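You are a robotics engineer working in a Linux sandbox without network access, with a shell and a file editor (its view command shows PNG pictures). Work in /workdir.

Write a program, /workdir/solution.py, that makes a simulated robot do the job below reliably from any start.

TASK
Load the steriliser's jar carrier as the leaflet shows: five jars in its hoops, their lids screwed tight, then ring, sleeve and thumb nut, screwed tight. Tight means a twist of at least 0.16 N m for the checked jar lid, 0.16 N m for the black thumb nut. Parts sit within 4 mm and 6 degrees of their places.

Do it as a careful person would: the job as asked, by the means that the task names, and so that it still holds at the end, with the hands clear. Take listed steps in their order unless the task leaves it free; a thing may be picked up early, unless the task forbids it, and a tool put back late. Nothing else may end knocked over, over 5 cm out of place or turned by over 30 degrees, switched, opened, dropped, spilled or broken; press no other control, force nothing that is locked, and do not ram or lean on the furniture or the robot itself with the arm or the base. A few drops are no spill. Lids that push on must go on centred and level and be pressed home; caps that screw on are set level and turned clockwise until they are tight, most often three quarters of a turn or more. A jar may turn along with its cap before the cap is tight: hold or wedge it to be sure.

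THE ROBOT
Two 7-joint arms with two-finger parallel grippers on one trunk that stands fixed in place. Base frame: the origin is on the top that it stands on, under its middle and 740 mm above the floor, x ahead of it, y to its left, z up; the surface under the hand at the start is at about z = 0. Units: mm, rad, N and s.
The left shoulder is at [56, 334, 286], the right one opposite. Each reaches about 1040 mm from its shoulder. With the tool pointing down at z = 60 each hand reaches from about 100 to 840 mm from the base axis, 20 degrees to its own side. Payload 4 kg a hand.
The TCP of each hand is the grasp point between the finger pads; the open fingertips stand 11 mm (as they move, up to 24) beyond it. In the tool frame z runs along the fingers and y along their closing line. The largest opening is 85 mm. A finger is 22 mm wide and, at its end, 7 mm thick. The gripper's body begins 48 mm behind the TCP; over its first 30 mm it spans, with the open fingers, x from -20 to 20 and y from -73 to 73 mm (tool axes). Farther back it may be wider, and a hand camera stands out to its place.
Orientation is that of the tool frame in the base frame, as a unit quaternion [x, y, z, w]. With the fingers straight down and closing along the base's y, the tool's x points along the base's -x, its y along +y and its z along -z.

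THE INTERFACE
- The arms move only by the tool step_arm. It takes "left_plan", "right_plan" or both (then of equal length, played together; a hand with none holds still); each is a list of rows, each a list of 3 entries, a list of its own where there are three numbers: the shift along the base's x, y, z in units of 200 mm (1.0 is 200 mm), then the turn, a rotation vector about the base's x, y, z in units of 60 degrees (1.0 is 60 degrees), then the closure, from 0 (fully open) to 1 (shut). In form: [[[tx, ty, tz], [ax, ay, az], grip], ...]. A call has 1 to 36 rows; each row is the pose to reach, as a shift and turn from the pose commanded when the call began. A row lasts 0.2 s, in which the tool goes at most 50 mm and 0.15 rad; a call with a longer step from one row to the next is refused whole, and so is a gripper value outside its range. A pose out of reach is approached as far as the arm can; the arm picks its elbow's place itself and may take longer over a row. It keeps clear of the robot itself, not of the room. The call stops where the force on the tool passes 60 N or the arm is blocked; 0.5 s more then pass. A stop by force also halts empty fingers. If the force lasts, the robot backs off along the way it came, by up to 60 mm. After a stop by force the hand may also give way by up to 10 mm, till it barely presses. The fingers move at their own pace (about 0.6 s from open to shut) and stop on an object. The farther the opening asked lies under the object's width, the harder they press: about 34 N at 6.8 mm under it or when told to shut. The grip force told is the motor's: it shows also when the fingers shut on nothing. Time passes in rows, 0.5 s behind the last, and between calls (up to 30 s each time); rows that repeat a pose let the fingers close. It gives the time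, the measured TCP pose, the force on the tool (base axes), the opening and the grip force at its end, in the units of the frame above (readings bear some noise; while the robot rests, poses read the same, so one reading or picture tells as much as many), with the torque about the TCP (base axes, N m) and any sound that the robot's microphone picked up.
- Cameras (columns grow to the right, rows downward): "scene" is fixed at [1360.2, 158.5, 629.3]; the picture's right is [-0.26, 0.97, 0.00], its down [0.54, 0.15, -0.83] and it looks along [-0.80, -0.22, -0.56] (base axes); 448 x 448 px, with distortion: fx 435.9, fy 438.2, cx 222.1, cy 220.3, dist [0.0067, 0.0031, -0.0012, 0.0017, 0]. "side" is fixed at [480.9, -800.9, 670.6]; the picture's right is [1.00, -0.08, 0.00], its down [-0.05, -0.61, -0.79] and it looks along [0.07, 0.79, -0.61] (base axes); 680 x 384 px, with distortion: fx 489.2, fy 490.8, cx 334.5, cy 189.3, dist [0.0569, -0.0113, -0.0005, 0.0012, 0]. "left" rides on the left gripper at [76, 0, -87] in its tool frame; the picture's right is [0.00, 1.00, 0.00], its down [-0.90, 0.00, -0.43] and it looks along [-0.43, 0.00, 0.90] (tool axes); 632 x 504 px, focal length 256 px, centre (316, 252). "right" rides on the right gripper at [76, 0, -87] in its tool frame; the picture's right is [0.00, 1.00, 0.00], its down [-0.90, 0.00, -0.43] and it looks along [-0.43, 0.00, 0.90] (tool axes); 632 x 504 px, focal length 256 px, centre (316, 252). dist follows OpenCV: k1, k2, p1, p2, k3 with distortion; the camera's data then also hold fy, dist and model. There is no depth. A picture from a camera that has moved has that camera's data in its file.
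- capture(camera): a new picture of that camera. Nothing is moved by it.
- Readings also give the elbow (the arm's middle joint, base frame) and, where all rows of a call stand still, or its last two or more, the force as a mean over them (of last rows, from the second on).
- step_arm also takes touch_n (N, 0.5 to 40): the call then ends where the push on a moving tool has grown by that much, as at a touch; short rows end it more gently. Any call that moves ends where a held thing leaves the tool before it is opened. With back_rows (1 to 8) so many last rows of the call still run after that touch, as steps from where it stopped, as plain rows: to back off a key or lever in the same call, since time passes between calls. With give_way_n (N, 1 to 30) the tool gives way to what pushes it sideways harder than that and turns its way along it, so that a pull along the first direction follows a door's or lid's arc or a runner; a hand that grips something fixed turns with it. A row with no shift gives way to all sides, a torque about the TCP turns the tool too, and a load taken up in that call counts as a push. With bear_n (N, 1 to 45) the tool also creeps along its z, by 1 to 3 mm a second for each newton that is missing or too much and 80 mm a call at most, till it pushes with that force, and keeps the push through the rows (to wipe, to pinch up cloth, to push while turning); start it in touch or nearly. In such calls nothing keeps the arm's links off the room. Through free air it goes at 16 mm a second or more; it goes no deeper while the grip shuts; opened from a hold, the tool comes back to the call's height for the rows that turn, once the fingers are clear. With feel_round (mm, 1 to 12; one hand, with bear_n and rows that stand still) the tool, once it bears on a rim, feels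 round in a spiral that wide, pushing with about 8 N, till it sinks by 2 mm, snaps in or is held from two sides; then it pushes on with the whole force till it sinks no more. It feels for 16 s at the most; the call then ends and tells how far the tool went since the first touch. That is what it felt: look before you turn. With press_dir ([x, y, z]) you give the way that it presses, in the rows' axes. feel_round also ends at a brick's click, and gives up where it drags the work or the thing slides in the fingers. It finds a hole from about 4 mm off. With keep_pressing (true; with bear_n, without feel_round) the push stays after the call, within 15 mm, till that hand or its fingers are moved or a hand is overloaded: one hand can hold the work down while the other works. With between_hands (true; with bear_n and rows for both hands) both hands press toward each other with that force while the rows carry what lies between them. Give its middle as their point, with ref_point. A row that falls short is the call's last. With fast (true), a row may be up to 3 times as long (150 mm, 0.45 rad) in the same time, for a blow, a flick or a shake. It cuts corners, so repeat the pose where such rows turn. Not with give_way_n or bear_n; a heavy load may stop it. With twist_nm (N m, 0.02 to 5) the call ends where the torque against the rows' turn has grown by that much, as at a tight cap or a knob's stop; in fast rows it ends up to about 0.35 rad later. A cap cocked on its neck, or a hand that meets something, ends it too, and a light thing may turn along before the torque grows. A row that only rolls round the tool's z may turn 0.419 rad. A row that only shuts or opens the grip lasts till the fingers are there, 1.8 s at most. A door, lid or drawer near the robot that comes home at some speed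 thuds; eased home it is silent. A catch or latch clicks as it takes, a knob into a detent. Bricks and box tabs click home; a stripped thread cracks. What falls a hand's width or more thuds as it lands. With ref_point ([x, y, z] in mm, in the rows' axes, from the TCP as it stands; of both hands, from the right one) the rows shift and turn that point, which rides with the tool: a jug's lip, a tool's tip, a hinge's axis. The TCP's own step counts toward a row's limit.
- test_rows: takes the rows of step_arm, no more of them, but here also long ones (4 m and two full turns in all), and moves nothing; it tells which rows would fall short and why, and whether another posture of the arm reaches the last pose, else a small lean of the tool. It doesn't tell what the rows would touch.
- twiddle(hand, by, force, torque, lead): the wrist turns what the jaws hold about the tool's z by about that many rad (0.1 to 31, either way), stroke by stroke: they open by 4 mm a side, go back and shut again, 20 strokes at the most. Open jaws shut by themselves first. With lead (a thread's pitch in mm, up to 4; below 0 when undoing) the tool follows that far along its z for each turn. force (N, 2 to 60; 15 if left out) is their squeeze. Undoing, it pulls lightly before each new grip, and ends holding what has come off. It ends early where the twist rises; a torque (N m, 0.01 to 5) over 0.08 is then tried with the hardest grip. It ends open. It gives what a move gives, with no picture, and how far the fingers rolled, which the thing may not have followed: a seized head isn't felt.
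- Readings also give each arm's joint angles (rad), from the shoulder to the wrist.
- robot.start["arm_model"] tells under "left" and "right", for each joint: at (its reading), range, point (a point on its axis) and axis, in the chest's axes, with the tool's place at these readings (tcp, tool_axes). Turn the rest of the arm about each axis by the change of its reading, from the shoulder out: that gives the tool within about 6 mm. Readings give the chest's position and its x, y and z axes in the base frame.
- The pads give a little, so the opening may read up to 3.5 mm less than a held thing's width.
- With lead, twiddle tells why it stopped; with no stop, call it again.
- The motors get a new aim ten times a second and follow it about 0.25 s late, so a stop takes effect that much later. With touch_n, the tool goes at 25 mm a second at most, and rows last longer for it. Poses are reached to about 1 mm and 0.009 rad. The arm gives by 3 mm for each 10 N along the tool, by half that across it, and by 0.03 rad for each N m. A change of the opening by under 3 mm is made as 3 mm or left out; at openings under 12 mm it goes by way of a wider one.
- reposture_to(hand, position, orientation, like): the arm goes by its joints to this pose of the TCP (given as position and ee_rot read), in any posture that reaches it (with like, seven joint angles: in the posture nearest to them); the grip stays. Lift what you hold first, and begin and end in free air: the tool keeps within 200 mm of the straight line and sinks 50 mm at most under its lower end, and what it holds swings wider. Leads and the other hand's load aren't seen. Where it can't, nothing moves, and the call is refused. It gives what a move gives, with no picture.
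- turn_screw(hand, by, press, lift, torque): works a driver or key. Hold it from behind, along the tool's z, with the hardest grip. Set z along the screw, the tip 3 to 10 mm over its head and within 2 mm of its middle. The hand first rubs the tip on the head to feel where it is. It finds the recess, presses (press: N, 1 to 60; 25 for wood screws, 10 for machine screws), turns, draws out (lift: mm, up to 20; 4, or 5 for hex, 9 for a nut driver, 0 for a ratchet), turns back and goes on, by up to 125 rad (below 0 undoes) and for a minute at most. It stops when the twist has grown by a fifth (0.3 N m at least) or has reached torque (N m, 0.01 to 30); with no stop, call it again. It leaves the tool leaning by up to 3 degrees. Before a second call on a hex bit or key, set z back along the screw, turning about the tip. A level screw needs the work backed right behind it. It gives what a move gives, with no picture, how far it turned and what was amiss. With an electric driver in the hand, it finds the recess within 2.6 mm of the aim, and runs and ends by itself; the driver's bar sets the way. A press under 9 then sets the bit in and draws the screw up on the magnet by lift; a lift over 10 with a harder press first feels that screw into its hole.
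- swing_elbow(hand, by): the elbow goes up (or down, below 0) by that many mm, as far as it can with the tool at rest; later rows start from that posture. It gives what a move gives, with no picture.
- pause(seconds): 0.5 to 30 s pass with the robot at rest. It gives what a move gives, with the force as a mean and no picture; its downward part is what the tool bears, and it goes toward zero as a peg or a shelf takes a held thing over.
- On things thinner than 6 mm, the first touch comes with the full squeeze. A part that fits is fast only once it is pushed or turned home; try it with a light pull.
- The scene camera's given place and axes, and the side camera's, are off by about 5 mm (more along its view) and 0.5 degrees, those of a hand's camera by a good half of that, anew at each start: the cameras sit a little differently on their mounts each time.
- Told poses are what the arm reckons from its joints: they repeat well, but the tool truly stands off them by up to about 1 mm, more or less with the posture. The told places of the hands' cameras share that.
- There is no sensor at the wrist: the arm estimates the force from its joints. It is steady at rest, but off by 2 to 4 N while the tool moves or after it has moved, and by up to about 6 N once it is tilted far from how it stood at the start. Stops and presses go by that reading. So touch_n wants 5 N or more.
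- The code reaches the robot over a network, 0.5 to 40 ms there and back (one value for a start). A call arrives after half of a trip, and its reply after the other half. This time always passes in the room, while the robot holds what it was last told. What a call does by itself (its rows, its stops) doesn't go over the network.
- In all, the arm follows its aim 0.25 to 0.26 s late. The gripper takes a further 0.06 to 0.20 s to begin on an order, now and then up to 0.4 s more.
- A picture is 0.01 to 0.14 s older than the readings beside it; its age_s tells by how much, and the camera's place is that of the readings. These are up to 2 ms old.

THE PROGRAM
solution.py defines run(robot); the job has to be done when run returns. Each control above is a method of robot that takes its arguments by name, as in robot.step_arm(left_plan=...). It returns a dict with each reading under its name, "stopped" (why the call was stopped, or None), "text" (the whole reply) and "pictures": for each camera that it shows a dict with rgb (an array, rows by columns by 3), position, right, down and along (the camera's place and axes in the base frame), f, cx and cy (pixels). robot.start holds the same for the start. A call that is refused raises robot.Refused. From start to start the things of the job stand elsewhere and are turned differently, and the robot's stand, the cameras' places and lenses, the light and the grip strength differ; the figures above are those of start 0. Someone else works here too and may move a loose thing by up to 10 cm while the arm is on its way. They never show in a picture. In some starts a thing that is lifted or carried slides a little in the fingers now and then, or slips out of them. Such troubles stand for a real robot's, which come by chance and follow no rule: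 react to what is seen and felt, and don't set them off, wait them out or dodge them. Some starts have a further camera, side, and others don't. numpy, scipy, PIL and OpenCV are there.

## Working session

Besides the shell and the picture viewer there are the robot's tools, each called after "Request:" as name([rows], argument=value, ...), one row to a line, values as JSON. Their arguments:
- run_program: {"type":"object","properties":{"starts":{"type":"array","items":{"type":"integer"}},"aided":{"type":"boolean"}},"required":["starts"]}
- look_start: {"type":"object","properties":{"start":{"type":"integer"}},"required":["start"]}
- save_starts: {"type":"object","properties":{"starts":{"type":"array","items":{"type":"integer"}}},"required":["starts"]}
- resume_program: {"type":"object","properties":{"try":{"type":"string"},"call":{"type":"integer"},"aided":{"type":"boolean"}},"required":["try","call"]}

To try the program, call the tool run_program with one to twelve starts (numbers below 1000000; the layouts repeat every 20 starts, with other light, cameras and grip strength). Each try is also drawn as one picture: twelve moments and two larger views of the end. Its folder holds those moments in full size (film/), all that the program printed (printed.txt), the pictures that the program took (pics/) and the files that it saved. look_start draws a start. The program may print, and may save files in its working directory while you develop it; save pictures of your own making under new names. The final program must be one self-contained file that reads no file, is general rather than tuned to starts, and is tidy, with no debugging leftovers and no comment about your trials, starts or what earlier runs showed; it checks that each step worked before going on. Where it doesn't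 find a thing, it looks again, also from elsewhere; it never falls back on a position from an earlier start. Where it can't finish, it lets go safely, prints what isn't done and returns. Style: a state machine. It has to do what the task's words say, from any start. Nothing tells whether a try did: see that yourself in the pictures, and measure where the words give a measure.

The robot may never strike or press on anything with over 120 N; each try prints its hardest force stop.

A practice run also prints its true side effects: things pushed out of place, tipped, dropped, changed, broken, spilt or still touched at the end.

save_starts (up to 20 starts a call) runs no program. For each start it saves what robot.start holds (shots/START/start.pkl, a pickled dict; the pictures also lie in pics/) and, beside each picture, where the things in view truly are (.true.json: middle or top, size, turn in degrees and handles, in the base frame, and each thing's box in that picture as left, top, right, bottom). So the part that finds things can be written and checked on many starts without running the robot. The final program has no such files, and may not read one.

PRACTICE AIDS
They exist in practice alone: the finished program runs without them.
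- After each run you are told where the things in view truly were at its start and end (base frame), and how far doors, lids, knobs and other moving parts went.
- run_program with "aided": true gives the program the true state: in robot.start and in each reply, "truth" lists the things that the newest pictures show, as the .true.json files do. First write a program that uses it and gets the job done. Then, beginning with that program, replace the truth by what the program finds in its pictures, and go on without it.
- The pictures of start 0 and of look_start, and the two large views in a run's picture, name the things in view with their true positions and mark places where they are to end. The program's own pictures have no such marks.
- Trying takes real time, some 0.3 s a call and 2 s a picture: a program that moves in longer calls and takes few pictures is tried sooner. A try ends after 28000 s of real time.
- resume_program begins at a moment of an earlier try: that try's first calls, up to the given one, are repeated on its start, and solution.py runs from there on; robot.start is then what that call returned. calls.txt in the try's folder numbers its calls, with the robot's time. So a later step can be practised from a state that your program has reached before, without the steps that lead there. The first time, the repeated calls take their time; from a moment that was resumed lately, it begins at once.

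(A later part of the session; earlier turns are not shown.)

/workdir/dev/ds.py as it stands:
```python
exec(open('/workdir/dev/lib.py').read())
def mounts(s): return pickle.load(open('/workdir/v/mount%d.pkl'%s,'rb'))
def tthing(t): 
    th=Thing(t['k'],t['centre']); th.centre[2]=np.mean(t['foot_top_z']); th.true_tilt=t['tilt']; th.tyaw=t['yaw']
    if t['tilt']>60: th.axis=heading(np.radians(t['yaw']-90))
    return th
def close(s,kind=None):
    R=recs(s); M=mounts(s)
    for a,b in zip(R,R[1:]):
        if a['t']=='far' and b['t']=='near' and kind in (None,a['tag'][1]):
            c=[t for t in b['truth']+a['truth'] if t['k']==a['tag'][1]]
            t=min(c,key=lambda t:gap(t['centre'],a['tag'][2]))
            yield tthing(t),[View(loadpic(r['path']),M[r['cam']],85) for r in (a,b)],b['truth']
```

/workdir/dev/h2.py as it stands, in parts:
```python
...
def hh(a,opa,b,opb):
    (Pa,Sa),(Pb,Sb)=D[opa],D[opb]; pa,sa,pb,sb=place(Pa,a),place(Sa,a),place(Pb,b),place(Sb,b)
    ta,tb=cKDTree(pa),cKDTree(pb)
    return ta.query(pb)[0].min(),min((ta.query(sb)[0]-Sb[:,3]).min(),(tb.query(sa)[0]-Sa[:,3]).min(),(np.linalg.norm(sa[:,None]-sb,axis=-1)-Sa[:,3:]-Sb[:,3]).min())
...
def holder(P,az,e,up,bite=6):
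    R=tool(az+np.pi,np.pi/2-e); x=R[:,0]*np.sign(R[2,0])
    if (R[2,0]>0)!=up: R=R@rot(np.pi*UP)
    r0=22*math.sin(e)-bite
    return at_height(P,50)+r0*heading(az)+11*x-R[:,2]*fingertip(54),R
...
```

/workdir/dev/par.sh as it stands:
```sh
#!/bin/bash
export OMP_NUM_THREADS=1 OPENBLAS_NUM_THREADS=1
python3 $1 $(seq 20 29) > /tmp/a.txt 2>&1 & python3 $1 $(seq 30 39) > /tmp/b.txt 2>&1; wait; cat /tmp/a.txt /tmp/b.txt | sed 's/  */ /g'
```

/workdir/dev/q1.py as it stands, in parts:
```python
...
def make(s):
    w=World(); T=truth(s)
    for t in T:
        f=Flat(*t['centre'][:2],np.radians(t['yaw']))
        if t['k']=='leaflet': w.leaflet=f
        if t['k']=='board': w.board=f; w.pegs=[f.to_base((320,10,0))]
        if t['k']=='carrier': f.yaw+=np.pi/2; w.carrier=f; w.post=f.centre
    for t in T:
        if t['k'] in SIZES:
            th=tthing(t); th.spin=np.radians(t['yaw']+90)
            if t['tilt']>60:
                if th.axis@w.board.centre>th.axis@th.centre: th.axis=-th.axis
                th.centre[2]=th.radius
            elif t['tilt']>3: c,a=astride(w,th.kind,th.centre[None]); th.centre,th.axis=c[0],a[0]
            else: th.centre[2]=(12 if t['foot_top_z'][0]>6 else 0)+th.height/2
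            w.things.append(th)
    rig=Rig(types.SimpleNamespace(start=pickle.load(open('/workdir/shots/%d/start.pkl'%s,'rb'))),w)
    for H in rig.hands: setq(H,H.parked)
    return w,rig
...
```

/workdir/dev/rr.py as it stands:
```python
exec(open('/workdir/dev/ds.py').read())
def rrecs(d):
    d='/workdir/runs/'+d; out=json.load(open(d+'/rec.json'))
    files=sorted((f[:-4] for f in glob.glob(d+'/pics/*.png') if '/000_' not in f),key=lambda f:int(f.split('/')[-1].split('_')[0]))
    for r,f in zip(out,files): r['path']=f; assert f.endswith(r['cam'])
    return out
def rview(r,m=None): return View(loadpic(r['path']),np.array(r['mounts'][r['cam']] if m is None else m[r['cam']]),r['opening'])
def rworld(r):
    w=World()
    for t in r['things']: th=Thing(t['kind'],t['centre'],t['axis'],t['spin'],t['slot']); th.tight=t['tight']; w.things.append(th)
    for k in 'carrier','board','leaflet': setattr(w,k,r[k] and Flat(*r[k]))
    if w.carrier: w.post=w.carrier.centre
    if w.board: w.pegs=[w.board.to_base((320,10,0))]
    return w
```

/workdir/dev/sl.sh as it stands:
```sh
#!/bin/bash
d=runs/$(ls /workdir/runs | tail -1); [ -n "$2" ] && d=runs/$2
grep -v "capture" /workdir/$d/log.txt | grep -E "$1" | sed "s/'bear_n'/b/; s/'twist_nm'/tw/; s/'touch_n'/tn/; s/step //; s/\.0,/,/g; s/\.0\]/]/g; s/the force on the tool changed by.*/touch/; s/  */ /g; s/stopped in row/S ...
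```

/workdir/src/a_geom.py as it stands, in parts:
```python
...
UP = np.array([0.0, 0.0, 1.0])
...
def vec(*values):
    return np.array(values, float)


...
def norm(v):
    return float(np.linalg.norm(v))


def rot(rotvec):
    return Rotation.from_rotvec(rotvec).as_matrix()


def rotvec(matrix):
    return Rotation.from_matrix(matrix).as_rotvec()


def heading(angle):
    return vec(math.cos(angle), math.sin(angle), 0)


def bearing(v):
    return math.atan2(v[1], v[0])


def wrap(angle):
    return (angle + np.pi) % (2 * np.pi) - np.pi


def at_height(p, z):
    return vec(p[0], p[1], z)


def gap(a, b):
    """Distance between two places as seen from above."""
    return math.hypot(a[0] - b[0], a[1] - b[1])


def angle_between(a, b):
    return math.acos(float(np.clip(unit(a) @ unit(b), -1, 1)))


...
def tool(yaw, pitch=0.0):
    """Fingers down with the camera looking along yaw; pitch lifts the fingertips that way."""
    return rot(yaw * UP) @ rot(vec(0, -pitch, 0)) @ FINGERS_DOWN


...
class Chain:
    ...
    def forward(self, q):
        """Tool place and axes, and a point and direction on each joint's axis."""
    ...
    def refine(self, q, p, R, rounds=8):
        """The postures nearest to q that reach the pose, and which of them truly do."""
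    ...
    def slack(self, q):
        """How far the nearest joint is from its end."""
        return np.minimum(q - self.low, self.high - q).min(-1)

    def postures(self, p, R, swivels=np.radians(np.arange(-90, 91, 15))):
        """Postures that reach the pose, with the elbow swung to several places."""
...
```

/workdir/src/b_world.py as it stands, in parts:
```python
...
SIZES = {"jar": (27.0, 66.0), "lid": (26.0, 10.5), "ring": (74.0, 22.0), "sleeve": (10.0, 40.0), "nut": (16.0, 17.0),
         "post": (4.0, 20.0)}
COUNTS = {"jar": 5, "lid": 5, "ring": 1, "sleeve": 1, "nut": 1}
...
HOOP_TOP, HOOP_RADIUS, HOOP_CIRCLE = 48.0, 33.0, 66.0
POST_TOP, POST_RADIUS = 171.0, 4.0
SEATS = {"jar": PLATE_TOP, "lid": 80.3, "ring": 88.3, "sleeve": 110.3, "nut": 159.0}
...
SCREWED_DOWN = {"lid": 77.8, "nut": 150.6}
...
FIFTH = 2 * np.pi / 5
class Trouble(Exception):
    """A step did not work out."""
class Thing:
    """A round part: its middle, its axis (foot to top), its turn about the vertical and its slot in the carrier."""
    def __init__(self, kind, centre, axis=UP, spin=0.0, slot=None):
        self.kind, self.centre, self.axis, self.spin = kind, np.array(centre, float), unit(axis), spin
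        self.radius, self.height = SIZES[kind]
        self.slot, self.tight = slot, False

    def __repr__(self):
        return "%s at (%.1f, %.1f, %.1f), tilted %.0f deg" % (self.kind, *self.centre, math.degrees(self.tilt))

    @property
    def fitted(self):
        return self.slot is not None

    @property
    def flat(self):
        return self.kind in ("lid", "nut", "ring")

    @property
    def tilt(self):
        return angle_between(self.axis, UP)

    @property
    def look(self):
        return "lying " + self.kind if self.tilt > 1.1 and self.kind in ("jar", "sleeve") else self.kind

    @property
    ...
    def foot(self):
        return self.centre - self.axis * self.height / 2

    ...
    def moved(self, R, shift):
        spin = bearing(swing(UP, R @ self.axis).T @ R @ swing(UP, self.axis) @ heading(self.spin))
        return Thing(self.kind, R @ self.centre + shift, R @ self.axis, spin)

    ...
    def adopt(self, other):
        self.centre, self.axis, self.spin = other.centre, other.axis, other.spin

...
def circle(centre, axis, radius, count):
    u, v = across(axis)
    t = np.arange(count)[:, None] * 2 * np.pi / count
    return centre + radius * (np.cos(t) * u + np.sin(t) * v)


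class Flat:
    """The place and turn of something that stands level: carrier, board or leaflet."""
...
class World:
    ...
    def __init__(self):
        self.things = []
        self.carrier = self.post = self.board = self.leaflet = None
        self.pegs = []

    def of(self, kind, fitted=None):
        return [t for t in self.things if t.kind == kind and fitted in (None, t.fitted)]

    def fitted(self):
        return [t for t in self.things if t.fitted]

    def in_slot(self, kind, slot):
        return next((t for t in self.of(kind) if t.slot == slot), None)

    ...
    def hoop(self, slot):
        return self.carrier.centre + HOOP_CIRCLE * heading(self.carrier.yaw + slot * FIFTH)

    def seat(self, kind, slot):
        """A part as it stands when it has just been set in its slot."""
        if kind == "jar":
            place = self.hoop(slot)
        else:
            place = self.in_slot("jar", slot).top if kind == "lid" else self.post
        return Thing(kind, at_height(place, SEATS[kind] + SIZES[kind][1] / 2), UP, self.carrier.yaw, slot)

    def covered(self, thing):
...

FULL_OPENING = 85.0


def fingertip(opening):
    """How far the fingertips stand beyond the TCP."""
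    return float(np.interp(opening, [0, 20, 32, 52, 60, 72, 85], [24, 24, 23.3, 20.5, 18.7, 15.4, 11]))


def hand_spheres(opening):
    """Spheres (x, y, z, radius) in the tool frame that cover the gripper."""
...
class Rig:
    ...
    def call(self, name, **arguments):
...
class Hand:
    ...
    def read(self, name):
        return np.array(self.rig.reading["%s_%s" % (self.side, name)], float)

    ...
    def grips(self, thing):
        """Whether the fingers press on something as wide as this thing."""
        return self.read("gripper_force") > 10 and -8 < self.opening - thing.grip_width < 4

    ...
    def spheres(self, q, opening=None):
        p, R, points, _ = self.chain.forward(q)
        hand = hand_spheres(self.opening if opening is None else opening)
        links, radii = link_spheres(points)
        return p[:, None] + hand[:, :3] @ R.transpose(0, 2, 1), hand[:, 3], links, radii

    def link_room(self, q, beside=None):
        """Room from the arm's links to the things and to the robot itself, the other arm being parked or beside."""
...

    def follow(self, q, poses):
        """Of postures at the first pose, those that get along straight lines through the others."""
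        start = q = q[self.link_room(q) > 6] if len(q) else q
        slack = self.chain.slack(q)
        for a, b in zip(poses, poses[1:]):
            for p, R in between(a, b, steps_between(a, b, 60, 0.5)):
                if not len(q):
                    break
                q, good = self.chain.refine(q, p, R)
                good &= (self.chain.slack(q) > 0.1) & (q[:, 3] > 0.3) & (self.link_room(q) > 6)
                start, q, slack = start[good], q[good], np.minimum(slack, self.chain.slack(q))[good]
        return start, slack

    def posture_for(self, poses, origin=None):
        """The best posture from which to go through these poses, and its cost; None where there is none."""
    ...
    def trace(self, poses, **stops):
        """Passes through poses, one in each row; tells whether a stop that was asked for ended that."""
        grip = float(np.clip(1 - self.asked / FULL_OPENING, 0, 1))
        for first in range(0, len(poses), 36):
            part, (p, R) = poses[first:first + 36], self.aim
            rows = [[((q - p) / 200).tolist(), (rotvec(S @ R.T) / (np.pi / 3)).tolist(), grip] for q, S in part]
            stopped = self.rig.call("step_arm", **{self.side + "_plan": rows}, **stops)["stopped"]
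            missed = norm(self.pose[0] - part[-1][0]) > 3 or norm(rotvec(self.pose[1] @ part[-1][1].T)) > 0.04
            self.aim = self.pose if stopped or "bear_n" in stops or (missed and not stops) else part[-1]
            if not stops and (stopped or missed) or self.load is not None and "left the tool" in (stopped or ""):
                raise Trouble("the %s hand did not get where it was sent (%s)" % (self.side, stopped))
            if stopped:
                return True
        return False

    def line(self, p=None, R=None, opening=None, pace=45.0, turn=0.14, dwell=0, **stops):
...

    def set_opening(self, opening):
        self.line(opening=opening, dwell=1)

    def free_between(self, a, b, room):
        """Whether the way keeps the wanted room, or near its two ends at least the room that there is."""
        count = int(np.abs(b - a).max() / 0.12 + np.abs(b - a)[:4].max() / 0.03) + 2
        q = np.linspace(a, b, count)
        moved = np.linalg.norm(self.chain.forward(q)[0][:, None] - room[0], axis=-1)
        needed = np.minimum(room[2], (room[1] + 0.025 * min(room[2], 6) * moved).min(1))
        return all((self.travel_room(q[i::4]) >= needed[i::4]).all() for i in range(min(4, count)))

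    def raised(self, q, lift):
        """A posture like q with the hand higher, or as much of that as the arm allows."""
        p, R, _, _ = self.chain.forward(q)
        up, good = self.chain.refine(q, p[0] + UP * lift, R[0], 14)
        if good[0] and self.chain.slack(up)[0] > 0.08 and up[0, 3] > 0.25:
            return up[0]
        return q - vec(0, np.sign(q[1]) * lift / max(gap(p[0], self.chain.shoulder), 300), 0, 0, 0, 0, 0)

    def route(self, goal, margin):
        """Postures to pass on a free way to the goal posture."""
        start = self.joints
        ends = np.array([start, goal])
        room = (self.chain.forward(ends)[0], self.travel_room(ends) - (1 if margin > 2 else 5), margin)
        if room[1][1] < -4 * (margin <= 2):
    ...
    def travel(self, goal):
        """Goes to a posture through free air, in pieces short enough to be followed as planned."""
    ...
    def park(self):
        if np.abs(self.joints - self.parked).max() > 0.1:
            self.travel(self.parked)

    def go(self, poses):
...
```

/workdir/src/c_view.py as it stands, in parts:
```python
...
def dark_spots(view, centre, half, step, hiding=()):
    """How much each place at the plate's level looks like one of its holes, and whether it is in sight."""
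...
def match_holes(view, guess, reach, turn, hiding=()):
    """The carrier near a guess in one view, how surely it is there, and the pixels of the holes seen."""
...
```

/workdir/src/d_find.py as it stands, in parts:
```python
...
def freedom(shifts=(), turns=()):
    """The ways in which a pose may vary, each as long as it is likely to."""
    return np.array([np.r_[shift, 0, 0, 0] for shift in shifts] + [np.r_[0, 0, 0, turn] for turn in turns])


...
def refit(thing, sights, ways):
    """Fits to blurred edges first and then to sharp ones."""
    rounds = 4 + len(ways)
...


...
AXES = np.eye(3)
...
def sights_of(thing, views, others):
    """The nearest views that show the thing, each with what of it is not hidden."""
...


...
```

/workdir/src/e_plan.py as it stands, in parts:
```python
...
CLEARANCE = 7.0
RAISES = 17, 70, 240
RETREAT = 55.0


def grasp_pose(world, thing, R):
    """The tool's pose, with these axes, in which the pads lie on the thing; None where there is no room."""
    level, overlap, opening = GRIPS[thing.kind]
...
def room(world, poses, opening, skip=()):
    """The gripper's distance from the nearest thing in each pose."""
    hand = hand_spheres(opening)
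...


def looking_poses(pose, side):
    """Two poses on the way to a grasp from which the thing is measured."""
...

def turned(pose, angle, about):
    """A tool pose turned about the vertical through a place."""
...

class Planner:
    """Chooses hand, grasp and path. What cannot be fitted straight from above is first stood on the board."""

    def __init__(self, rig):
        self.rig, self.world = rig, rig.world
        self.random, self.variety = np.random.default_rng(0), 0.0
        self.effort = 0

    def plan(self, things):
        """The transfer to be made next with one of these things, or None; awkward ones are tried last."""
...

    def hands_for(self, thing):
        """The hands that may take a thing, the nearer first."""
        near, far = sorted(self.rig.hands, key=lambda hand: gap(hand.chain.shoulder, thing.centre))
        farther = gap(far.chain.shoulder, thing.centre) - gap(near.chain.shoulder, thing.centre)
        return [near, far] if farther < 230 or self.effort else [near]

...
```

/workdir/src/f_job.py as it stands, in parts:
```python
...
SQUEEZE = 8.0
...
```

```bash
cd /workdir; cat > dev/c4.py <<'EOF'
exec(open('/workdir/dev/rr.py').read())
def sc(views, centre, half):
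    offsets = np.hypot(*np.meshgrid(*[np.arange(-104, 105, 2.0)] * 2))
    rings = np.cos(2 * np.pi * (offsets - 22) / 13.5) * (np.abs(offsets - 55.75) < 40.5)
    matches = []
    for view in views:
        fit = cv2.filter2D(dark_spots(view, centre, half, 2.0)[0], -1, rings, borderType=cv2.BORDER_CONSTANT)
        for _ in range(3):
            row, column = np.unravel_index(fit.argmax(), fit.shape)
            cv2.circle(fit, (int(column), int(row)), 4, 0, -1)
            guess = Flat(centre[0] + 2 * column - half, centre[1] + 2 * row - half, 0)
            matches.append(match_holes(view, guess, 4, FIFTH / 2)[:2])
    return matches
for d in sys.argv[1:]:
    R=rrecs(d); i=0; last=None
    while i<len(R):
        st=R[i]['state']; j=i
        while j<len(R) and R[j]['state']==st and (st!='inspect' or j<i+2): j+=1
        if st in('survey','inspect') and R[i]['carrier']:
            w=rworld(R[i]); V=[rview(r) for r in R[i:j]]; key=''.join(str(len(w.of(k,True))) for k in COUNTS)
            if (key,st)!=last:
                M=sc(V,vec(480,-30,0),320); good=[s for f,s in M if gap(f.centre,w.carrier.centre)<3]; bad=[s for f,s in M if gap(f.centre,w.carrier.centre)>=3]
                print(st[:3],key,'good',np.round(good,0),'bad %.0f'%max(bad,default=0),'tracked',np.round([match_holes(v,w.carrier,6,0.06,w.fitted())[1] for v in V]))
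            last=key,st
        i=j
EOF
(python3 dev/c4.py 024_start2 > /tmp/a.txt & python3 dev/c4.py 024_start4 > /tmp/b.txt; wait); cat /tmp/a.txt; echo; cat /tmp/b.txt
```

```text
ins 00000 good [31. 26.] bad 10 tracked [31. 26.]
ins 10000 good [24. 23.] bad 8 tracked [25. 24.]
ins 20000 good [16. 24.] bad 9 tracked [18. 27.]
ins 30000 good [15. 17.] bad 7 tracked [18. 22.]
ins 40000 good [12. 17.] bad 6 tracked [17. 23.]
ins 50000 good [11. 10.] bad 3 tracked [16. 15.]
sur 51000 good [11. 10. 10.  8.  8.  6.  5.] bad 4 tracked [18. 16. 12. 13. 14.  8.  9.  7.]
ins 51000 good [ 8. 11.] bad 4 tracked [11. 17.]
sur 52000 good [11. 11.  9. 11.] bad 5 tracked [11. 16.  9.  8.  5. 12. 12. 17.]
ins 52000 good [12. 12.] bad 4 tracked [16. 19.]
sur 52000 good [10. 10. 10. 13.] bad 4 tracked [17. 16. 12. 13. 19. 11.  9.  9.]
ins 52000 good [8. 7.] bad 3 tracked [14. 11.]
ins 53000 good [ 7. 10.] bad 4 tracked [13. 16.]
ins 54000 good [12.  9.] bad 5 tracked [18. 16.]
sur 55000 good [11.  7.  5. 10. 10.] bad 5 tracked [16. 14.  4.  7.  6. 13. 14. 18.]
ins 55000 good [10. 10.] bad 4 tracked [18. 17.]
sur 55000 good [11.  9. 10.  6.] bad 5 tracked [18. 14. 13. 13. 15.  8.  9.  8.]
ins 55000 good [ 7. 10.] bad 4 tracked [13. 17.]
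sur 55000 good [ 9.  8. 12.] bad 5 tracked [13. 16.  9.  8.  7.  6. 12. 18.]
ins 55000 good [10.  8.] bad 4 tracked [15. 13.]
ins 55100 good [] bad 3 tracked [6. 9.]
ins 55110 good [] bad 3 tracked [6. 9.]
ins 55111 good [] bad 4 tracked [ 9. 10.]

ins 00000 good [34. 27.] bad 11 tracked [34. 27.]
ins 10000 good [26. 23.] bad 9 tracked [28. 24.]
ins 20000 good [22. 19.] bad 7 tracked [26. 22.]
ins 30000 good [14. 19.] bad 7 tracked [16. 23.]
ins 40000 good [17. 13.] bad 6 tracked [22. 19.]
ins 50000 good [11.  8.] bad 3 tracked [17. 12.]
ins 51000 good [11. 10.] bad 4 tracked [17. 16.]
ins 52000 good [11. 10.] bad 4 tracked [18. 17.]
ins 53000 good [10. 10.] bad 4 tracked [18. 17.]
ins 54000 good [ 7. 11.] bad 4 tracked [12. 17.]
ins 55000 good [ 9. 10.] bad 4 tracked [15. 16.]
ins 55100 good [] bad 4 tracked [ 7. 10.]
ins 55110 good [] bad 4 tracked [7. 9.]
sur 55110 good [8.] bad 4 tracked [ 8.  2.  6.  5.  6.  8.  9. 11.]
ins 55110 good [] bad 3 tracked [ 7. 11.]
ins 55111 good [] bad 3 tracked [8. 9.]
```

```bash
cd /workdir; cat > dev/c5.py <<'EOF'
exec(open('/workdir/dev/rr.py').read())
np.set_printoptions(precision=1,suppress=True,linewidth=200)
def seatval(w,kind,place,z,V,slot):
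    t=Thing(kind,at_height(place,z+SIZES[kind][1]/2),UP,w.carrier.yaw,slot)
    others=[o for o in w.fitted() if o.kind!='ring' and gap(o.centre,place)>12]
    sights=sights_of(t,V,others)
    if not sights: return t,-1
    return refit(t,sights,freedom(AXES*vec(1.6,1.6,1.2)))
for d in sys.argv[1:]:
    R=rrecs(d); i=0; last=None
    while i<len(R):
        st=R[i]['state']; j=i
        while j<len(R) and R[j]['state']==st and (st!='inspect' or j<i+2): j+=1
        if st in('inspect',) and R[i]['carrier']:
            w=rworld(R[i]); V=[rview(r) for r in R[i:j]]; key=''.join(str(len(w.of(k,True))) for k in COUNTS)
            if key!=last:
                s=key+R[i]['cam'][0]
                if key[2]=='0':
                  for k in range(5):
                    a=seatval(w,'jar',w.hoop(k),20.4,V,k); b=seatval(w,'lid',w.hoop(k),78.5,V,k)
                    s+=' |%s j%.2f l%.2f'%('L' if w.in_slot('lid',k) else 'J' if w.in_slot('jar',k) else '-',a[1],b[1])+(' z%.1f'%b[0].foot[2] if w.in_slot('lid',k) else '')
                if key[1]=='5':
                    c=w.carrier.centre
                    for kind,z in('ring',88.3),('sleeve',110.3),('nut',150.6),('nut',159),('post',151):
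                        a=seatval(w,kind,c,z,V,0); s+=' |%s %.2f %s'%(kind,a[1],a[0].foot-at_height(c,z))
                    s+=' holes '+' '.join('%s %.0f'%((m[0].centre-c)[:2],m[1]) for m in (match_holes(v,w.carrier,6,0.06,w.fitted()) for v in V))
                print(s)
            last=key
        i=j
EOF
(python3 dev/c5.py 024_start2 024_start5 > /tmp/a.txt & python3 dev/c5.py 024_start4 > /tmp/b.txt; wait); cat /tmp/a.txt /tmp/b.txt | sed 's/0\.\([0-9][0-9]\)/.\1/g; s/  */ /g'
```

```text
00000r |- j.09 l.02 |- j.15 l.08 |- j.13 l.15 |- j.17 l.15 |- j.09 l.08
10000r |- j.08 l.04 |- j.08 l.13 |- j.11 l.13 |J j.75 l.34 |- j.10 l.03
20000r |- j.13 l.04 |- j.11 l.19 |J j.60 l.31 |J j.67 l.44 |- j.08 l.07
30000r |- j.10 l.05 |- j.08 l.10 |J j.64 l.28 |J j.67 l.39 |J j.72 l.44
40000r |- j.11 l.12 |J j.75 l.36 |J j.72 l.43 |J j.80 l.49 |J j.78 l.47
50000r |J j.63 l.23 |J j.81 l.47 |J j.79 l.41 |J j.83 l.41 |J j.75 l.45
51000l |J j.60 l.34 |J j.67 l.33 |J j.70 l.42 |L j.27 l.84 z77.9 |J j.72 l.51
52000r |J j.67 l.37 |J j.86 l.40 |L j.27 l.91 z77.9 |L j.25 l.86 z77.3 |J j.71 l.32
53000l |J j.69 l.46 |L j.32 l.85 z78.8 |L j.23 l.82 z79.1 |L j.27 l.65 z79.4 |J j.61 l.44
54000l |L j.21 l.79 z77.5 |L j.23 l.83 z78.0 |L j.29 l.88 z79.4 |L j.26 l.76 z78.1 |J j.58 l.29
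55000r |L j.15 l.73 z78.4 |L j.26 l.92 z78.8 |L j.21 l.94 z78.8 |L j.29 l.83 z77.9 |L j.27 l.64 z79.7 |ring .03 [-3.4 2.1 1. ] |sleeve .07 [ 0.2 -5.7 3.4] |nut .09 [-9.1 0.5 -0.9] |nut .09 [-0.2 -3.8 -1.4] |post .35 [ 1.1 -1.1 -2.5] holes [2.6 0.6] 18 [2. 0.6] 17
55100l |ring .54 [0.1 1.1 0.4] |sleeve .10 [-2. -4.1 -1.6] |nut .08 [-7.8 -1.7 -1.6] |nut .04 [ 0.8 -2.4 2.2] |post .53 [-0. 0.3 -0.8] holes [0.2 0.4] 6 [0.8 1.3] 9
55110l |ring .52 [0.2 0.3 0.8] |sleeve .36 [-1. 1. 0.6] |nut .11 [-1.8 -3.3 1.9] |nut .14 [-1.4 -2. -2. ] |post .69 [ 0.5 -0.4 -1.2] holes [0.4 0.3] 6 [ 1.5 -0.1] 9
55111l |ring .40 [-0.6 0.5 0.4] |sleeve .33 [-1. 0.2 -1.6] |nut .34 [-0.2 0.1 -1.1] |nut .24 [-0.4 1.6 3.9] |post .78 [ 0. -0.1 0.8] holes [0.5 0.3] 9 [-0.2 -0.6] 10
00000r |- j.08 l.06 |- j.09 l.12 |- j.13 l.05 |- j.10 l.13 |- j.11 l.02
10000r |- j.14 l.04 |- j.14 l.08 |J j.72 l.40 |- j.12 l.30 |- j.06 l.02
20000r |- j.09 l.04 |J j.77 l.50 |J j.91 l.49 |- j.15 l.19 |- j.19 l.14
30000r |- j.12 l.33 |J j.85 l.62 |J j.86 l.49 |J j.87 l.55 |- j.06 l.03
40000r |J j.90 l.48 |J j.78 l.47 |J j.88 l.50 |J j.87 l.54 |- j.09 l.32
50000r |J j.83 l.44 |J j.77 l.45 |J j.87 l.48 |J j.83 l.54 |J j.77 l.46
51000r |J j.83 l.51 |J j.78 l.52 |J j.86 l.46 |L j.27 l.69 z78.4 |J j.75 l.45
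52000r |J j.88 l.40 |J j.76 l.47 |J j.80 l.45 |L j.23 l.83 z76.8 |L j.21 l.58 z77.4
53000r |J j.87 l.40 |J j.76 l.50 |L j.23 l.73 z78.0 |L j.26 l.79 z77.9 |L j.24 l.53 z78.6
54000r |L j.24 l.71 z78.7 |J j.63 l.50 |L j.35 l.79 z76.4 |L j.18 l.84 z77.4 |L j.23 l.78 z76.8
55000r |L j.26 l.97 z78.7 |L j.26 l.88 z77.8 |L j.27 l.89 z78.0 |L j.20 l.77 z78.6 |L j.24 l.63 z78.5 |ring .06 [-0.8 2.5 2.8] |sleeve .11 [ 5.1 -5.4 -2. ] |nut .12 [1.7 3.2 2.7] |nut .11 [ 2.8 1.7 -1.6] |post .54 [1.1 0.4 1.7] holes [0.5 0.4] 18 [0.4 0.5] 17
55100l |ring .65 [0.6 0.2 0.4] |sleeve .19 [-5.9 0.7 0. ] |nut .02 [ 2.3 -1.6 -2.8] |nut .06 [ 2.5 -1.3 1.1] |post 1.00 [ 0.5 0.8 -0. ] holes [0.9 1.2] 9 [0.3 1.1] 7
55110l |ring .56 [ 0. -0.3 0.1] |sleeve .61 [ 0. 0. -2.] |nut .07 [-0.1 1.9 -1.3] |nut .09 [ 2.8 4.1 -0.1] |post 1.02 [-0.1 0.5 -0.8] holes [-0.3 0.3] 8 [-0.6 -0.6] 10
55111l |ring .49 [0.2 0. 0. ] |sleeve .30 [ 0.1 0.8 -0.6] |nut .53 [-1.1 1.5 -0.9] |nut .34 [ 0.5 0.8 -4.5] |post .87 [-0.1 0.7 0.2] holes [-0.1 -0.1] 9 [-0.3 0.2] 10
00000r |- j.08 l.05 |- j.09 l.07 |- j.16 l.13 |- j.08 l.30 |- j.07 l.07
10000r |- j.15 l.04 |- j.13 l.15 |J j.79 l.28 |- j.10 l.06 |- j.10 l.00
20000r |- j.14 l.16 |- j.09 l.12 |J j.75 l.37 |J j.68 l.55 |- j.11 l.08
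30000r |- j.13 l.15 |J j.78 l.44 |J j.80 l.48 |J j.81 l.53 |- j.09 l.05
40000r |- j.15 l.15 |J j.78 l.36 |J j.86 l.44 |J j.81 l.45 |J j.74 l.32
50000r |J j.75 l.28 |J j.83 l.42 |J j.85 l.53 |J j.78 l.43 |J j.67 l.39
51000r |J j.92 l.47 |J j.79 l.42 |J j.93 l.36 |L j.24 l.74 z77.5 |J j.80 l.29
52000r |J j.92 l.27 |J j.84 l.39 |J j.90 l.44 |L j.24 l.84 z78.2 |L j.29 l.61 z77.5
53000r |J j.90 l.42 |J j.85 l.45 |L j.27 l.85 z77.7 |L j.20 l.58 z77.6 |L j.23 l.46 z77.5
54000l |J j.74 l.32 |L j.28 l.85 z78.8 |L j.30 l.89 z78.5 |L j.26 l.93 z78.8 |L j.26 l.92 z78.3
55000r |L j.25 l.73 z79.2 |L j.34 l.96 z78.9 |L j.32 l.74 z77.3 |L j.20 l.81 z78.1 |L j.23 l.77 z77.6 |ring .05 [-1.1 -2.3 2.2] |sleeve .13 [-1.3 3.9 3.1] |nut .05 [0.2 3.9 1.2] |nut .07 [-3.9 2.2 -1.1] |post .87 [-0. -0.6 0. ] holes [ 0.6 -0.1] 15 [ 0.3 -1.1] 16
55100l |ring .70 [0.4 0.2 0.6] |sleeve .15 [-1.8 2.7 -2. ] |nut .08 [0. 1.6 3.2] |nut .14 [-5.2 -1. 0.5] |post .43 [-0.7 -0.9 -2.8] holes [-0.5 0.4] 7 [0.2 0.2] 10
55110l |ring .68 [0.4 0.3 1.1] |sleeve .30 [0. 1.7 1.1] |nut .11 [-3.5 0.5 1.5] |nut .11 [-2.6 0.2 -2.4] |post .39 [-0.2 -0.5 -1.6] holes [-0.3 0.5] 7 [-0.2 0.3] 9
55111l |ring .53 [0.1 0. 0.8] |sleeve .31 [-0.3 0.5 -1.1] |nut .35 [-0.8 -0.3 -0.3] |nut .23 [-0.2 -0.3 -2.6] |post 1.01 [-0.2 -0.4 1.1] holes [-0.5 0.1] 8 [-0.9 0.2] 9
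```

```bash
cd /workdir; for d in 025_start2 025_start4; do dev/sl.sh "." $d | grep -B6 -E "RES (stop|slip)" | grep -E "RES|twist_nm=0\.|w 5[12]\..*twist_nm=2" | cut -c1-170 | tail -22; echo; done
```

```text
 667 RES slip (-217, 173.0) (0.07, 0.11) (0.64, -0.36) (-0.01, 0.14)
 684 #170 l t369 [475.8 -109.3 100.7] yaw 73 tilt 0.4 Fz 1.9 Tz 0.25 w 52.4 33.4 twist_nm=2 LINKROOM -29
 692 #171 l t371 [476.0 -109.2 101.1] yaw 51 tilt 0.2 Fz 0.6 Tz 0.58 w 51.7 31.5 twist_nm=2 LINKROOM -29
 696 RES slip (-217, 173.0) (0.25, 0.21) (0.58, -0.28) (0.01, 0.3)
 712 #178 l t378 [475.6 -109.0 101] yaw 73 tilt 0.4 Fz 2.2 Tz 0.16 w 52.4 33.1 twist_nm=2 LINKROOM -29
 720 #179 l t380 [476.1 -109.0 101] yaw 51 tilt 0.1 Fz 0.8 Tz 0.61 w 51.7 32.7 twist_nm=2 LINKROOM -29
 723 RES slip (-217, 173.0) (0.16, 0.13) (0.61, -0.42) (0.06, 0.2)
 813 #211 l t412 [475.2 -109.1 100.9] yaw 76 tilt 0.1 Fz 1.8 Tz 0.18 w 52.4 33.4 twist_nm=2 LINKROOM -28
 827 #212 l t416 [475.5 -108.9 100.7] yaw 54 tilt 0.3 Fz 1.3 Tz 0.09 w 52.4 33.3 twist_nm=0.15 LINKROOM -31 STOP 14 : the torque grew by the amount asked
 832 RES stop 0.15 True (-207, 172.0) diff -0.05 -0.10
 850 #219 l t423 [476.0 -109.5 100.8] yaw 76 tilt 0.2 Fz 2.6 Tz 0.06 w 51.9 33.1 twist_nm=2 LINKROOM -26
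 854 #220 l t424 [475.9 -109.4 100.7] yaw 75 tilt 0.2 Fz 2.6 Tz -0.12 w 51.9 33.3 twist_nm=0.2 LINKROOM -27 STOP 3 : the torque grew by the amount asked
 858 RES stop 0.2 True (-209, 172.0) diff -0.19 0.20
 877 #227 l t430 [476.2 -109.4 101.4] yaw 76 tilt 0.4 Fz 2.6 Tz 0.22 w 51.9 32.7 twist_nm=2 LINKROOM -25
 882 #228 l t432 [476.4 -109.4 101.3] yaw 73 tilt 0.1 Fz 1.8 Tz 0.12 w 51.9 33.8 twist_nm=0.25 LINKROOM -27 STOP 3 : the torque grew by the amount asked
 887 RES stop 0.25 True (-211, 171.0) diff -0.07 0.05
 904 #235 l t439 [476.6 -109.0 101] yaw 76 tilt 0.3 Fz 1.9 Tz 0.1 w 52.4 32.9 twist_nm=2 LINKROOM -25
 923 #236 l t444 [476.7 -109.3 101] yaw 57 tilt 0.3 Fz -1.0 Tz 0.14 w 51.2 29.8 twist_nm=0.3 LINKROOM -33 STOP 13 : the torque grew by the amount asked
 927 RES stop 0.3 True (-217, 171.0) diff 0.01 0.01
 946 #243 l t451 [476.3 -109.4 101.2] yaw 76 tilt 0.0 Fz 0.1 Tz 0.08 w 52.4 33.6 twist_nm=2 LINKROOM -25
 950 #244 l t452 [476.7 -109.6 101.2] yaw 75 tilt 0.1 Fz 2.2 Tz 0.02 w 52.4 33.2 twist_nm=0.35 LINKROOM -25 STOP 3 : the torque grew by the amount asked
 954 RES stop 0.35 True (-216, 170.0) diff -0.07 0.11

 679 RES slip (-216, -33.0) (-0.17, -0.48) (0.2, -0.66) (-0.13, -0.32)
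 694 #172 l t345 [472.7 -75.3 101] yaw 122 tilt 0.2 Fz 3.2 Tz -0.03 w 52.0 28.9 twist_nm=2 LINKROOM -29
 701 #173 l t347 [472.5 -75.1 100.9] yaw 99 tilt 0.0 Fz 0.7 Tz 0.11 w 52.0 26.4 twist_nm=2 LINKROOM -29
 705 RES slip (-216, -33.0) (-0.03, -0.23) (0.11, -0.42) (-0.12, -0.24)
 722 #180 l t354 [473.1 -75.5 100.7] yaw 122 tilt 0.3 Fz 3.3 Tz -0.02 w 52.0 28.3 twist_nm=2 LINKROOM -29
 730 #181 l t356 [472.9 -75.2 100.7] yaw 99 tilt 0.1 Fz 1.7 Tz 0.06 w 52.0 29.4 twist_nm=2 LINKROOM -29
 734 RES slip (-216, -33.0) (-0.02, -0.17) (0.06, -0.46) (-0.2, -0.32)
 795 #203 l t376 [473.2 -75.2 101] yaw 125 tilt 0.3 Fz 1.2 Tz -0.01 w 52.0 25.4 twist_nm=2 LINKROOM -27
 809 #204 l t379 [472.9 -75.1 100.8] yaw 107 tilt 0.1 Fz 1.2 Tz -0.2 w 52.0 26.0 twist_nm=0.15 LINKROOM -33 STOP 12 : the torque grew by the amount asked
 813 RES stop 0.15 True (-203, -34.0) diff -0.10 0.20
 830 #211 l t386 [473.2 -75.6 100.8] yaw 125 tilt 0.3 Fz 0.7 Tz 0.0 w 52.0 30.7 twist_nm=2 LINKROOM -27
 836 #212 l t387 [473.2 -75.6 100.8] yaw 121 tilt 0.3 Fz 1.0 Tz -0.1 w 52.0 30.9 twist_nm=0.2 LINKROOM -29 STOP 3 : the torque grew by the amount asked
 841 RES stop 0.2 True (-206, -34.0) diff -0.01 -0.01
 860 #219 l t393 [473.0 -75.3 100.9] yaw 125 tilt 0.2 Fz 1.8 Tz -0.01 w 51.6 29.2 twist_nm=2 LINKROOM -26
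 868 #220 l t395 [473.1 -75.2 100.9] yaw 119 tilt 0.1 Fz 3.4 Tz -0.15 w 51.6 29.2 twist_nm=0.25 LINKROOM -30 STOP 5 : the torque grew by the amount asked
 872 RES stop 0.25 True (-212, -35.0) diff -0.07 0.06
 893 #227 l t402 [473.4 -74.8 100.9] yaw 125 tilt 0.2 Fz 1.8 Tz -0.24 w 52.4 26.0 twist_nm=2 LINKROOM -26
 897 #228 l t403 [473.3 -74.6 100.9] yaw 124 tilt 0.1 Fz 1.7 Tz -0.24 w 52.0 25.6 twist_nm=0.3 LINKROOM -27 STOP 3 : the torque grew by the amount asked
 902 RES stop 0.3 True (-213, -35.0) diff 0.07 0.27
 920 #235 l t410 [473.5 -74.9 100.8] yaw 125 tilt 0.2 Fz 0.1 Tz -0.08 w 52.4 25.8 twist_nm=2 LINKROOM -25
 927 #236 l t412 [473.3 -74.5 100.5] yaw 119 tilt 0.4 Fz 1.6 Tz 0.1 w 52.0 25.6 twist_nm=0.35 LINKROOM -29 STOP 5 : the torque grew by the amount asked
 932 RES stop 0.35 True (-215, -36.0) diff 0.03 -0.02
```

```bash
cd /workdir; cp -r src v/src_024; python3 - <<'EOF'
import re
def sub(path, old, new, count=1):
    s=open(path).read()
    assert s.count(old)>=1, (path, old)
    assert count!=1 or s.count(old)==1, (path, old, s.count(old))
    open(path,'w').write(s.replace(old,new))
B='src/b_world.py'
sub(B,'''        self.slot, self.tight = slot, False
''','''        self.slot, self.screwed, self.tight = slot, False, False
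''')
sub(B,'''        self.carrier = self.post = self.board = self.leaflet = None
''','''        self.carrier = self.board = self.leaflet = None
''')
sub(B,'''        if kind == "jar":
            place = self.hoop(slot)
        else:
            place = self.in_slot("jar", slot).top if kind == "lid" else self.post
        return Thing(kind, at_height(place, SEATS[kind] + SIZES[kind][1] / 2), UP, self.carrier.yaw, slot)
''','''        place = self.hoop(slot) if kind in ("jar", "lid") else self.carrier.centre
        if kind == "lid" and self.in_slot("jar", slot):
            place = self.in_slot("jar", slot).centre
        return Thing(kind, at_height(place, SEATS[kind] + SIZES[kind][1] / 2), UP, self.carrier.yaw, slot)

    def move_carrier(self, carrier):
        """Takes a new place of the carrier over, for the parts in it as well."""
        old = self.carrier or carrier
        self.carrier = Flat(*carrier.centre[:2], old.yaw + wrap(5 * (carrier.yaw - old.yaw)) / 5)
        R = rot((self.carrier.yaw - old.yaw) * UP)
        for thing in self.fitted():
            thing.adopt(thing.moved(R, carrier.centre - R @ old.centre))
''')
sub(B,'''FULL_OPENING = 85.0
''','''FULL_OPENING, SQUEEZE, RETREAT = 85.0, 8.0, 55.0
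''')
sub(B,'''    @property
    def push(self):
        return float(self.read("wrist_force")[2])

    @property
    def twist(self):
        return float(self.read("torque")[2])

''','''    def twist_about(self, place):
        """The torque on the tool about the vertical through a place."""
        return float((self.read("torque") + np.cross((self.pose[0] - place) / 1000, self.read("wrist_force")))[2])

''')
sub(B,'''    def follow(self, q, poses):
        """Of postures at the first pose, those that get along straight lines through the others."""
        start = q = q[self.link_room(q) > 6] if len(q) else q
''','''    def follow(self, q, poses, spare=1.0):
        """Of postures at the first pose, those that get along straight lines through the others with some spare."""
        start = q = q[self.link_room(q) > 2 + 5 * spare] if len(q) else q
''')
sub(B,'''                good &= (self.chain.slack(q) > 0.1) & (q[:, 3] > 0.3) & (self.link_room(q) > 6)
''','''                good &= (self.chain.slack(q) > 0.05 + 0.07 * spare) & (q[:, 3] > 0.25 + 0.2 * spare)
                good &= self.link_room(q) > 2 + 5 * spare
''')
sub(B,'''            missed = norm(self.pose[0] - part[-1][0]) > 3 or norm(rotvec(self.pose[1] @ part[-1][1].T)) > 0.04
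            self.aim = self.pose if stopped or "bear_n" in stops or (missed and not stops) else part[-1]
            if not stops and (stopped or missed) or self.load is not None and "left the tool" in (stopped or ""):
                raise Trouble("the %s hand did not get where it was sent (%s)" % (self.side, stopped))
            if stopped:
                return True
        return False
''','''            if not stops and not stopped and not self.is_at(part[-1]):
                self.rig.call("pause", seconds=1.0)
            missed = not stops and not self.is_at(part[-1])
            self.aim = self.pose if stopped or missed or "bear_n" in stops else part[-1]
            if missed or stopped and (not stops or self.load is not None and "left the tool" in stopped):
                raise Trouble("the %s hand did not get where it was sent (%s)" % (self.side, stopped))
            if stopped:
                return True
        return False

    def is_at(self, pose):
        return norm(self.pose[0] - pose[0]) < 3.5 and norm(rotvec(self.pose[1] @ pose[1].T)) < 0.04
''')
sub(B,'''    def set_opening(self, opening):
        self.line(opening=opening, dwell=1)
''','''    def set_opening(self, opening):
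        self.line(opening=opening, dwell=1, twist_nm=2)

    def reach(self, pose):
        """Brings the open fingers round a thing, and stops if they meet it."""
        if self.line(*pose, pace=8, touch_n=10) and norm(self.pose[0] - pose[0]) > 3:
            raise Trouble("the %s fingers met something on their way" % self.side)

    def grip(self, thing):
        self.set_opening(thing.grip_width - SQUEEZE)
        if not self.grips(thing):
            raise Trouble("the %s fingers did not close on the %s" % (self.side, thing.kind))

    def let_go(self, back=RETREAT):
        """Opens the fingers and draws them back along themselves, and off the post if they are round that."""
        if self.read("gripper_force") > 5:
            self.set_opening(self.opening + 11)
        self.load = None
        p = self.aim[0] - back * self.aim[1][:, 2]
        if self.world.carrier is not None and gap(p, self.world.carrier.centre) < 25:
            p[2] = max(p[2], POST_TOP + 44)
        if self.line(p, pace=30, twist_nm=2):
            self.line(p, pace=30, twist_nm=2)
''')
sub(B,'''        if np.abs(self.joints - self.parked).max() > 0.1:
            self.travel(self.parked)
''','''        if norm(self.pose[0] - self.chain.forward(self.parked)[0][0]) > 10:
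            self.travel(self.parked)
''')
E='src/e_plan.py'
sub(E,'''RAISES = 17, 70, 240
RETREAT = 55.0
''','''RAISES = 17, 70, 240
# How steeply the hand that holds a jar comes down and how far the hand on its lid leans away, the handiest first.
SLANTS = np.radians([(14, 0), (20, 0), (25, 0), (30, 0), (30, 10), (35, 10), (35, 0), (35, 20), (40, 10), (40, 20),
                     (40, 0), (45, 20), (45, 10), (50, 20), (50, 10)])
CLAMP_OPENING, CLAMP_RETREAT = 63.0, 100.0
''')
sub(E,'''class Planner:
''','''class Clamp:
    """How two hands share a closed jar: one holds it from the side, just above its hoop, the other turns the lid.

    The fingers of both lie in the same two planes, so each takes the jar with the edge of its pads alone,
    and the steeper the holder comes down, the less the other may turn to either side.
    """

    def __init__(self, holder, way, slant, rolls):
        self.holder, self.turner, self.way, (self.rise, lean) = holder, holder.other, heading(way), slant
        self.axes = tool(way + np.pi, np.pi / 2 - self.rise) @ rot(rolls[0] * UP), tool(way, lean) @ rot(rolls[1] * UP)
        self.sweep = min(0.3, (0.215 + 0.18 * lean) / self.rise - 0.2)
        self.side = self.postures = None

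    def holding(self, lid, back=0.0):
        R = self.axes[0]
        corner = at_height(lid.centre, HOOP_TOP + 2.5) + (22 * math.sin(self.rise) - 5) * self.way
        return corner + 11 * np.sign(R[2, 0]) * R[:, 0] - (fingertip(2 * SIZES["jar"][0]) + back) * R[:, 2], R

    def turning(self, lid, angle=0.0, back=0.0):
        R = self.axes[1]
        tips = at_height(lid.centre, SCREWED_DOWN["lid"] + 4) - 5.5 * np.sign(R[:, 0] @ self.way) * R[:, 0]
        return turned((tips - (fingertip(lid.grip_width) + back) * R[:, 2], R), angle, lid.centre)

    def cost(self, lid):
        """Finds the postures from which both arms come in, and tells how awkward that is."""
        world, hands = self.holder.world, (self.holder, self.turner)
        skip = [lid, world.in_slot("jar", lid.slot)]
        held = [self.holding(lid, back) for back in np.linspace(CLAMP_RETREAT, 0, 5)]
        turns = [self.turning(lid, 0, back) for back in np.linspace(CLAMP_RETREAT, 25, 4)]
        turns += [self.turning(lid, angle) for angle in (self.sweep, 0, -self.sweep)]
        if room(world, held, CLAMP_OPENING, skip).min() < 1.5:
            return math.inf
        self.side = max((1, -1), key=lambda side: room(world, looking_poses(turns[-2], side), CLAMP_OPENING).min())
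        turns = looking_poses(turns[-2], self.side) + turns
        body = hand_spheres(CLAMP_OPENING)
        body = body[body[:, 3] > 0]
        bodies = [(p + body[:, :3] @ R.T, body[:, 3]) for p, R in (held[-1], turns[-1], turns[-2], turns[-3])]
        free = min(room(world, held, CLAMP_OPENING, skip + ["carrier"]).min(),
                   room(world, turns, CLAMP_OPENING, skip).min(), *(apart(*bodies[0], *b) - 4 for b in bodies[1:]))
        if free < 2.5:
            return math.inf
        self.postures, costs = zip(self.holder.posture_for(held[::2]), self.turner.posture_for(turns[:2] + turns[-3:]))
        if sum(costs) == math.inf or self.turner.link_room(self.postures[1][None], self.postures[0])[0] < 8:
            return math.inf
        arms = [hand.spheres(hand.chain.refine(q, *pose, 20)[0], CLAMP_OPENING)
                for hand, q, pose in zip(hands, self.postures, (held[-1], turns[-2]))]
        if min(apart(a[2][0], a[3], b[i][0], b[i + 1]) for a, b in (arms, arms[::-1]) for i in (0, 2)) < 30:
            return math.inf
        return sum(costs) + 1.5 * max(8 - free, 0)


def apart(centres, radii, other_centres, other_radii):
    """The least distance between two sets of spheres."""
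    return (np.linalg.norm(centres[:, None] - other_centres, axis=-1) - radii[:, None] - other_radii).min()


class Planner:
''')
sub(E,'''    def hands_for(self, thing):
''','''    def clamp(self, lid):
        """The handiest way of holding a jar while its lid is turned, or None."""
        ways = bearing(lid.centre - self.world.carrier.centre) + np.radians(np.arange(-50, 51, 5))
        for slant in SLANTS:
            clamps = [Clamp(hand, way, slant, rolls) for hand in self.rig.hands for way in ways
                      for rolls in itertools.product((0, np.pi), repeat=2)]
            costs = [clamp.cost(lid) + self.variety * self.random.random() for clamp in clamps]
            if min(costs) < math.inf:
                return clamps[int(np.argmin(costs))]
        return None

    def hands_for(self, thing):
''')
EOF
cat > dev/h6.py <<'EOF'
exec(open("/workdir/dev/h2.py").read().split("\nif __na"+"me")[0])
for s in map(int,sys.argv[1:]):
    s%=20; t0=time.time()
    w,rig=make(s); P=Planner(rig)
    w.things=[t for t in w.things if t.kind not in('jar','lid')]
    for k in range(5): w.things.append(w.seat('jar',k))
    for k in range(5): l=w.seat('lid',k); l.centre[2]=83; w.things.append(l)
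    line='%2d:'%s
    for k in range(5):
        lid=w.in_slot('lid',k); c=P.clamp(lid); rad=bearing(lid.centre-w.carrier.centre)
        if c is None: line+=' | NONE'; continue
        f=hh(c.holding(lid),54,c.turning(lid,c.sweep),52)[0]
        line+=' | e%.0f l%.0f %s d%.0f %s%s s%.0f f%.1f'%(np.degrees(c.rise),np.degrees(angle_between(c.axes[1][:,2],-UP)),c.holder.side[0],np.degrees(wrap(bearing(c.way)-rad)),'v^'[int(c.axes[0][2,0]>0)],'AT'[int(c.axes[1][:,0]@c.way>0)],np.degrees(c.sweep),f)
    print(line,'%.0fs'%(time.time()-t0),flush=True)
EOF
sed -i 's/; w.post=f.centre//' dev/q1.py; sed -i 's/^    if w.carrier: w.post=w.carrier.centre$//' dev/rr.py; time dev/par.sh dev/h6.py
```

```text
 0: | e35 l0 r d45 vA s9 f2.2 | e14 l0 l d-5 ^A s17 f4.8 | e14 l0 r d-30 ^A s17 f4.8 | e14 l0 r d-45 ^A s17 f4.8 | e14 l0 l d20 ^A s17 f4.8 4s
 1: | e35 l0 l d-45 vA s9 f2.2 | e14 l0 l d5 ^A s17 f4.8 | e14 l0 r d-35 ^A s17 f4.8 | e50 l10 r d-45 vA s5 f1.8 | e14 l0 l d20 ^A s17 f4.8 17s
 2: | e45 l10 l d-30 vA s7 f2.0 | e14 l0 r d-10 ^A s17 f4.8 | e14 l0 r d-35 ^A s17 f4.8 | e14 l0 l d35 ^A s17 f4.8 | e14 l0 l d0 ^A s17 f4.8 8s
 3: | e35 l0 r d45 vA s9 f2.2 | e14 l0 l d0 ^A s17 f4.8 | e14 l0 r d-35 ^A s17 f4.8 | e30 l0 r d-45 vA s12 f2.4 | e14 l0 l d20 ^A s17 f4.8 8s
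 4: | e35 l0 r d40 vA s9 f2.2 | e14 l0 l d-5 ^A s17 f4.8 | e14 l0 r d-30 ^A s17 f4.8 | e14 l0 r d-45 ^A s17 f4.8 | e14 l0 l d25 ^A s17 f4.8 4s
 5: | e30 l0 l d-45 vA s12 f2.4 | e14 l0 l d-10 ^A s17 f4.8 | e14 l0 r d-30 ^A s17 f4.8 | e14 l0 r d-45 ^A s17 f4.8 | e14 l0 l d20 ^A s17 f4.8 4s
 6: | e35 l0 l d-40 vA s9 f2.2 | e14 l0 r d25 ^A s17 f4.8 | e25 l0 r d-40 vT s17 f2.1 | e14 l0 l d30 ^A s17 f4.8 | e14 l0 l d-5 ^A s17 f4.8 6s
 7: | e35 l0 r d45 vA s9 f2.2 | e14 l0 l d-5 ^A s17 f4.8 | e14 l0 r d-30 ^A s17 f4.8 | e14 l0 r d-45 ^A s17 f4.8 | e14 l0 l d25 ^A s17 f4.8 4s
 8: | e45 l10 l d-40 vA s7 f2.0 | e14 l0 l d-5 ^A s17 f4.8 | e14 l0 r d-30 ^A s17 f4.8 | e14 l0 r d-45 ^A s17 f4.8 | e14 l0 l d10 ^A s17 f4.8 5s
 9: | e40 l0 r d45 vA s6 f2.2 | e25 l0 r d-25 vT s17 f2.1 | e40 l0 l d45 vA s6 f2.2 | e14 l0 l d30 ^A s17 f4.8 | e14 l0 l d-40 ^A s17 f4.8 15s
10: | e35 l0 l d-45 vA s9 f2.2 | e14 l0 l d-5 ^A s17 f4.8 | e14 l0 r d-30 ^A s17 f4.8 | e14 l0 r d-45 ^A s17 f4.8 | e14 l0 l d15 ^A s17 f4.8 4s
11: | e35 l0 r d40 vA s9 f2.2 | e14 l0 l d-5 ^A s17 f4.8 | e14 l0 r d-30 ^A s17 f4.8 | e14 l0 r d-45 ^A s17 f4.8 | e14 l0 l d25 ^A s17 f4.8 5s
12: | e40 l10 l d-40 vA s9 f2.2 | e14 l0 r d25 ^A s17 f4.8 | e25 l0 r d-40 vT s17 f2.1 | e14 l0 l d30 ^A s17 f4.8 | e14 l0 l d-5 ^A s17 f4.8 7s
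13: | e40 l10 r d-30 vT s9 f2.2 | e14 l0 r d-5 ^A s17 f4.8 | e14 l0 r d-35 ^A s17 f4.8 | e14 l0 l d35 ^A s17 f4.8 | e14 l0 l d0 ^A s17 f4.8 6s
14: | e30 l0 l d-40 vA s12 f2.4 | e14 l0 l d-5 ^A s17 f4.8 | e14 l0 r d-30 ^A s17 f4.8 | e14 l0 r d-45 ^A s17 f4.8 | e14 l0 l d25 ^A s17 f4.8 4s
15: | e40 l0 l d-45 vA s6 f2.2 | e14 l0 r d25 ^A s17 f4.8 | e25 l0 r d-40 vT s17 f2.1 | e14 l0 l d30 ^A s17 f4.8 | e14 l0 l d-5 ^A s17 f4.8 7s
16: | e35 l0 l d-45 vA s9 f2.2 | e14 l0 l d-5 ^A s17 f4.8 | e14 l0 r d-30 ^A s17 f4.8 | e14 l0 r d-45 ^A s17 f4.8 | e14 l0 l d15 ^A s17 f4.8 4s
17: | e14 l0 r d-25 ^A s17 f4.8 | e30 l0 l d45 vA s12 f2.4 | e14 l0 l d0 ^A s17 f4.8 | e14 l0 l d40 ^A s17 f4.8 | e14 l0 r d5 ^A s17 f4.8 6s
18: | e40 l0 r d45 vA s6 f2.2 | e20 l0 l d0 ^A s17 f3.2 | e14 l0 r d-25 ^A s17 f4.8 | e14 l0 r d-40 ^A s17 f4.8 | e14 l0 l d25 ^A s17 f4.8 5s
19: | e35 l10 r d35 vA s12 f2.2 | e25 l0 l d-10 vA s17 f2.1 | e14 l0 r d-30 ^A s17 f4.8 | e14 l0 r d-45 ^A s17 f4.8 | e14 l0 l d20 ^A s17 f4.8 6s
real	1m16.018s
user	2m8.542s
sys	0m2.001s
```

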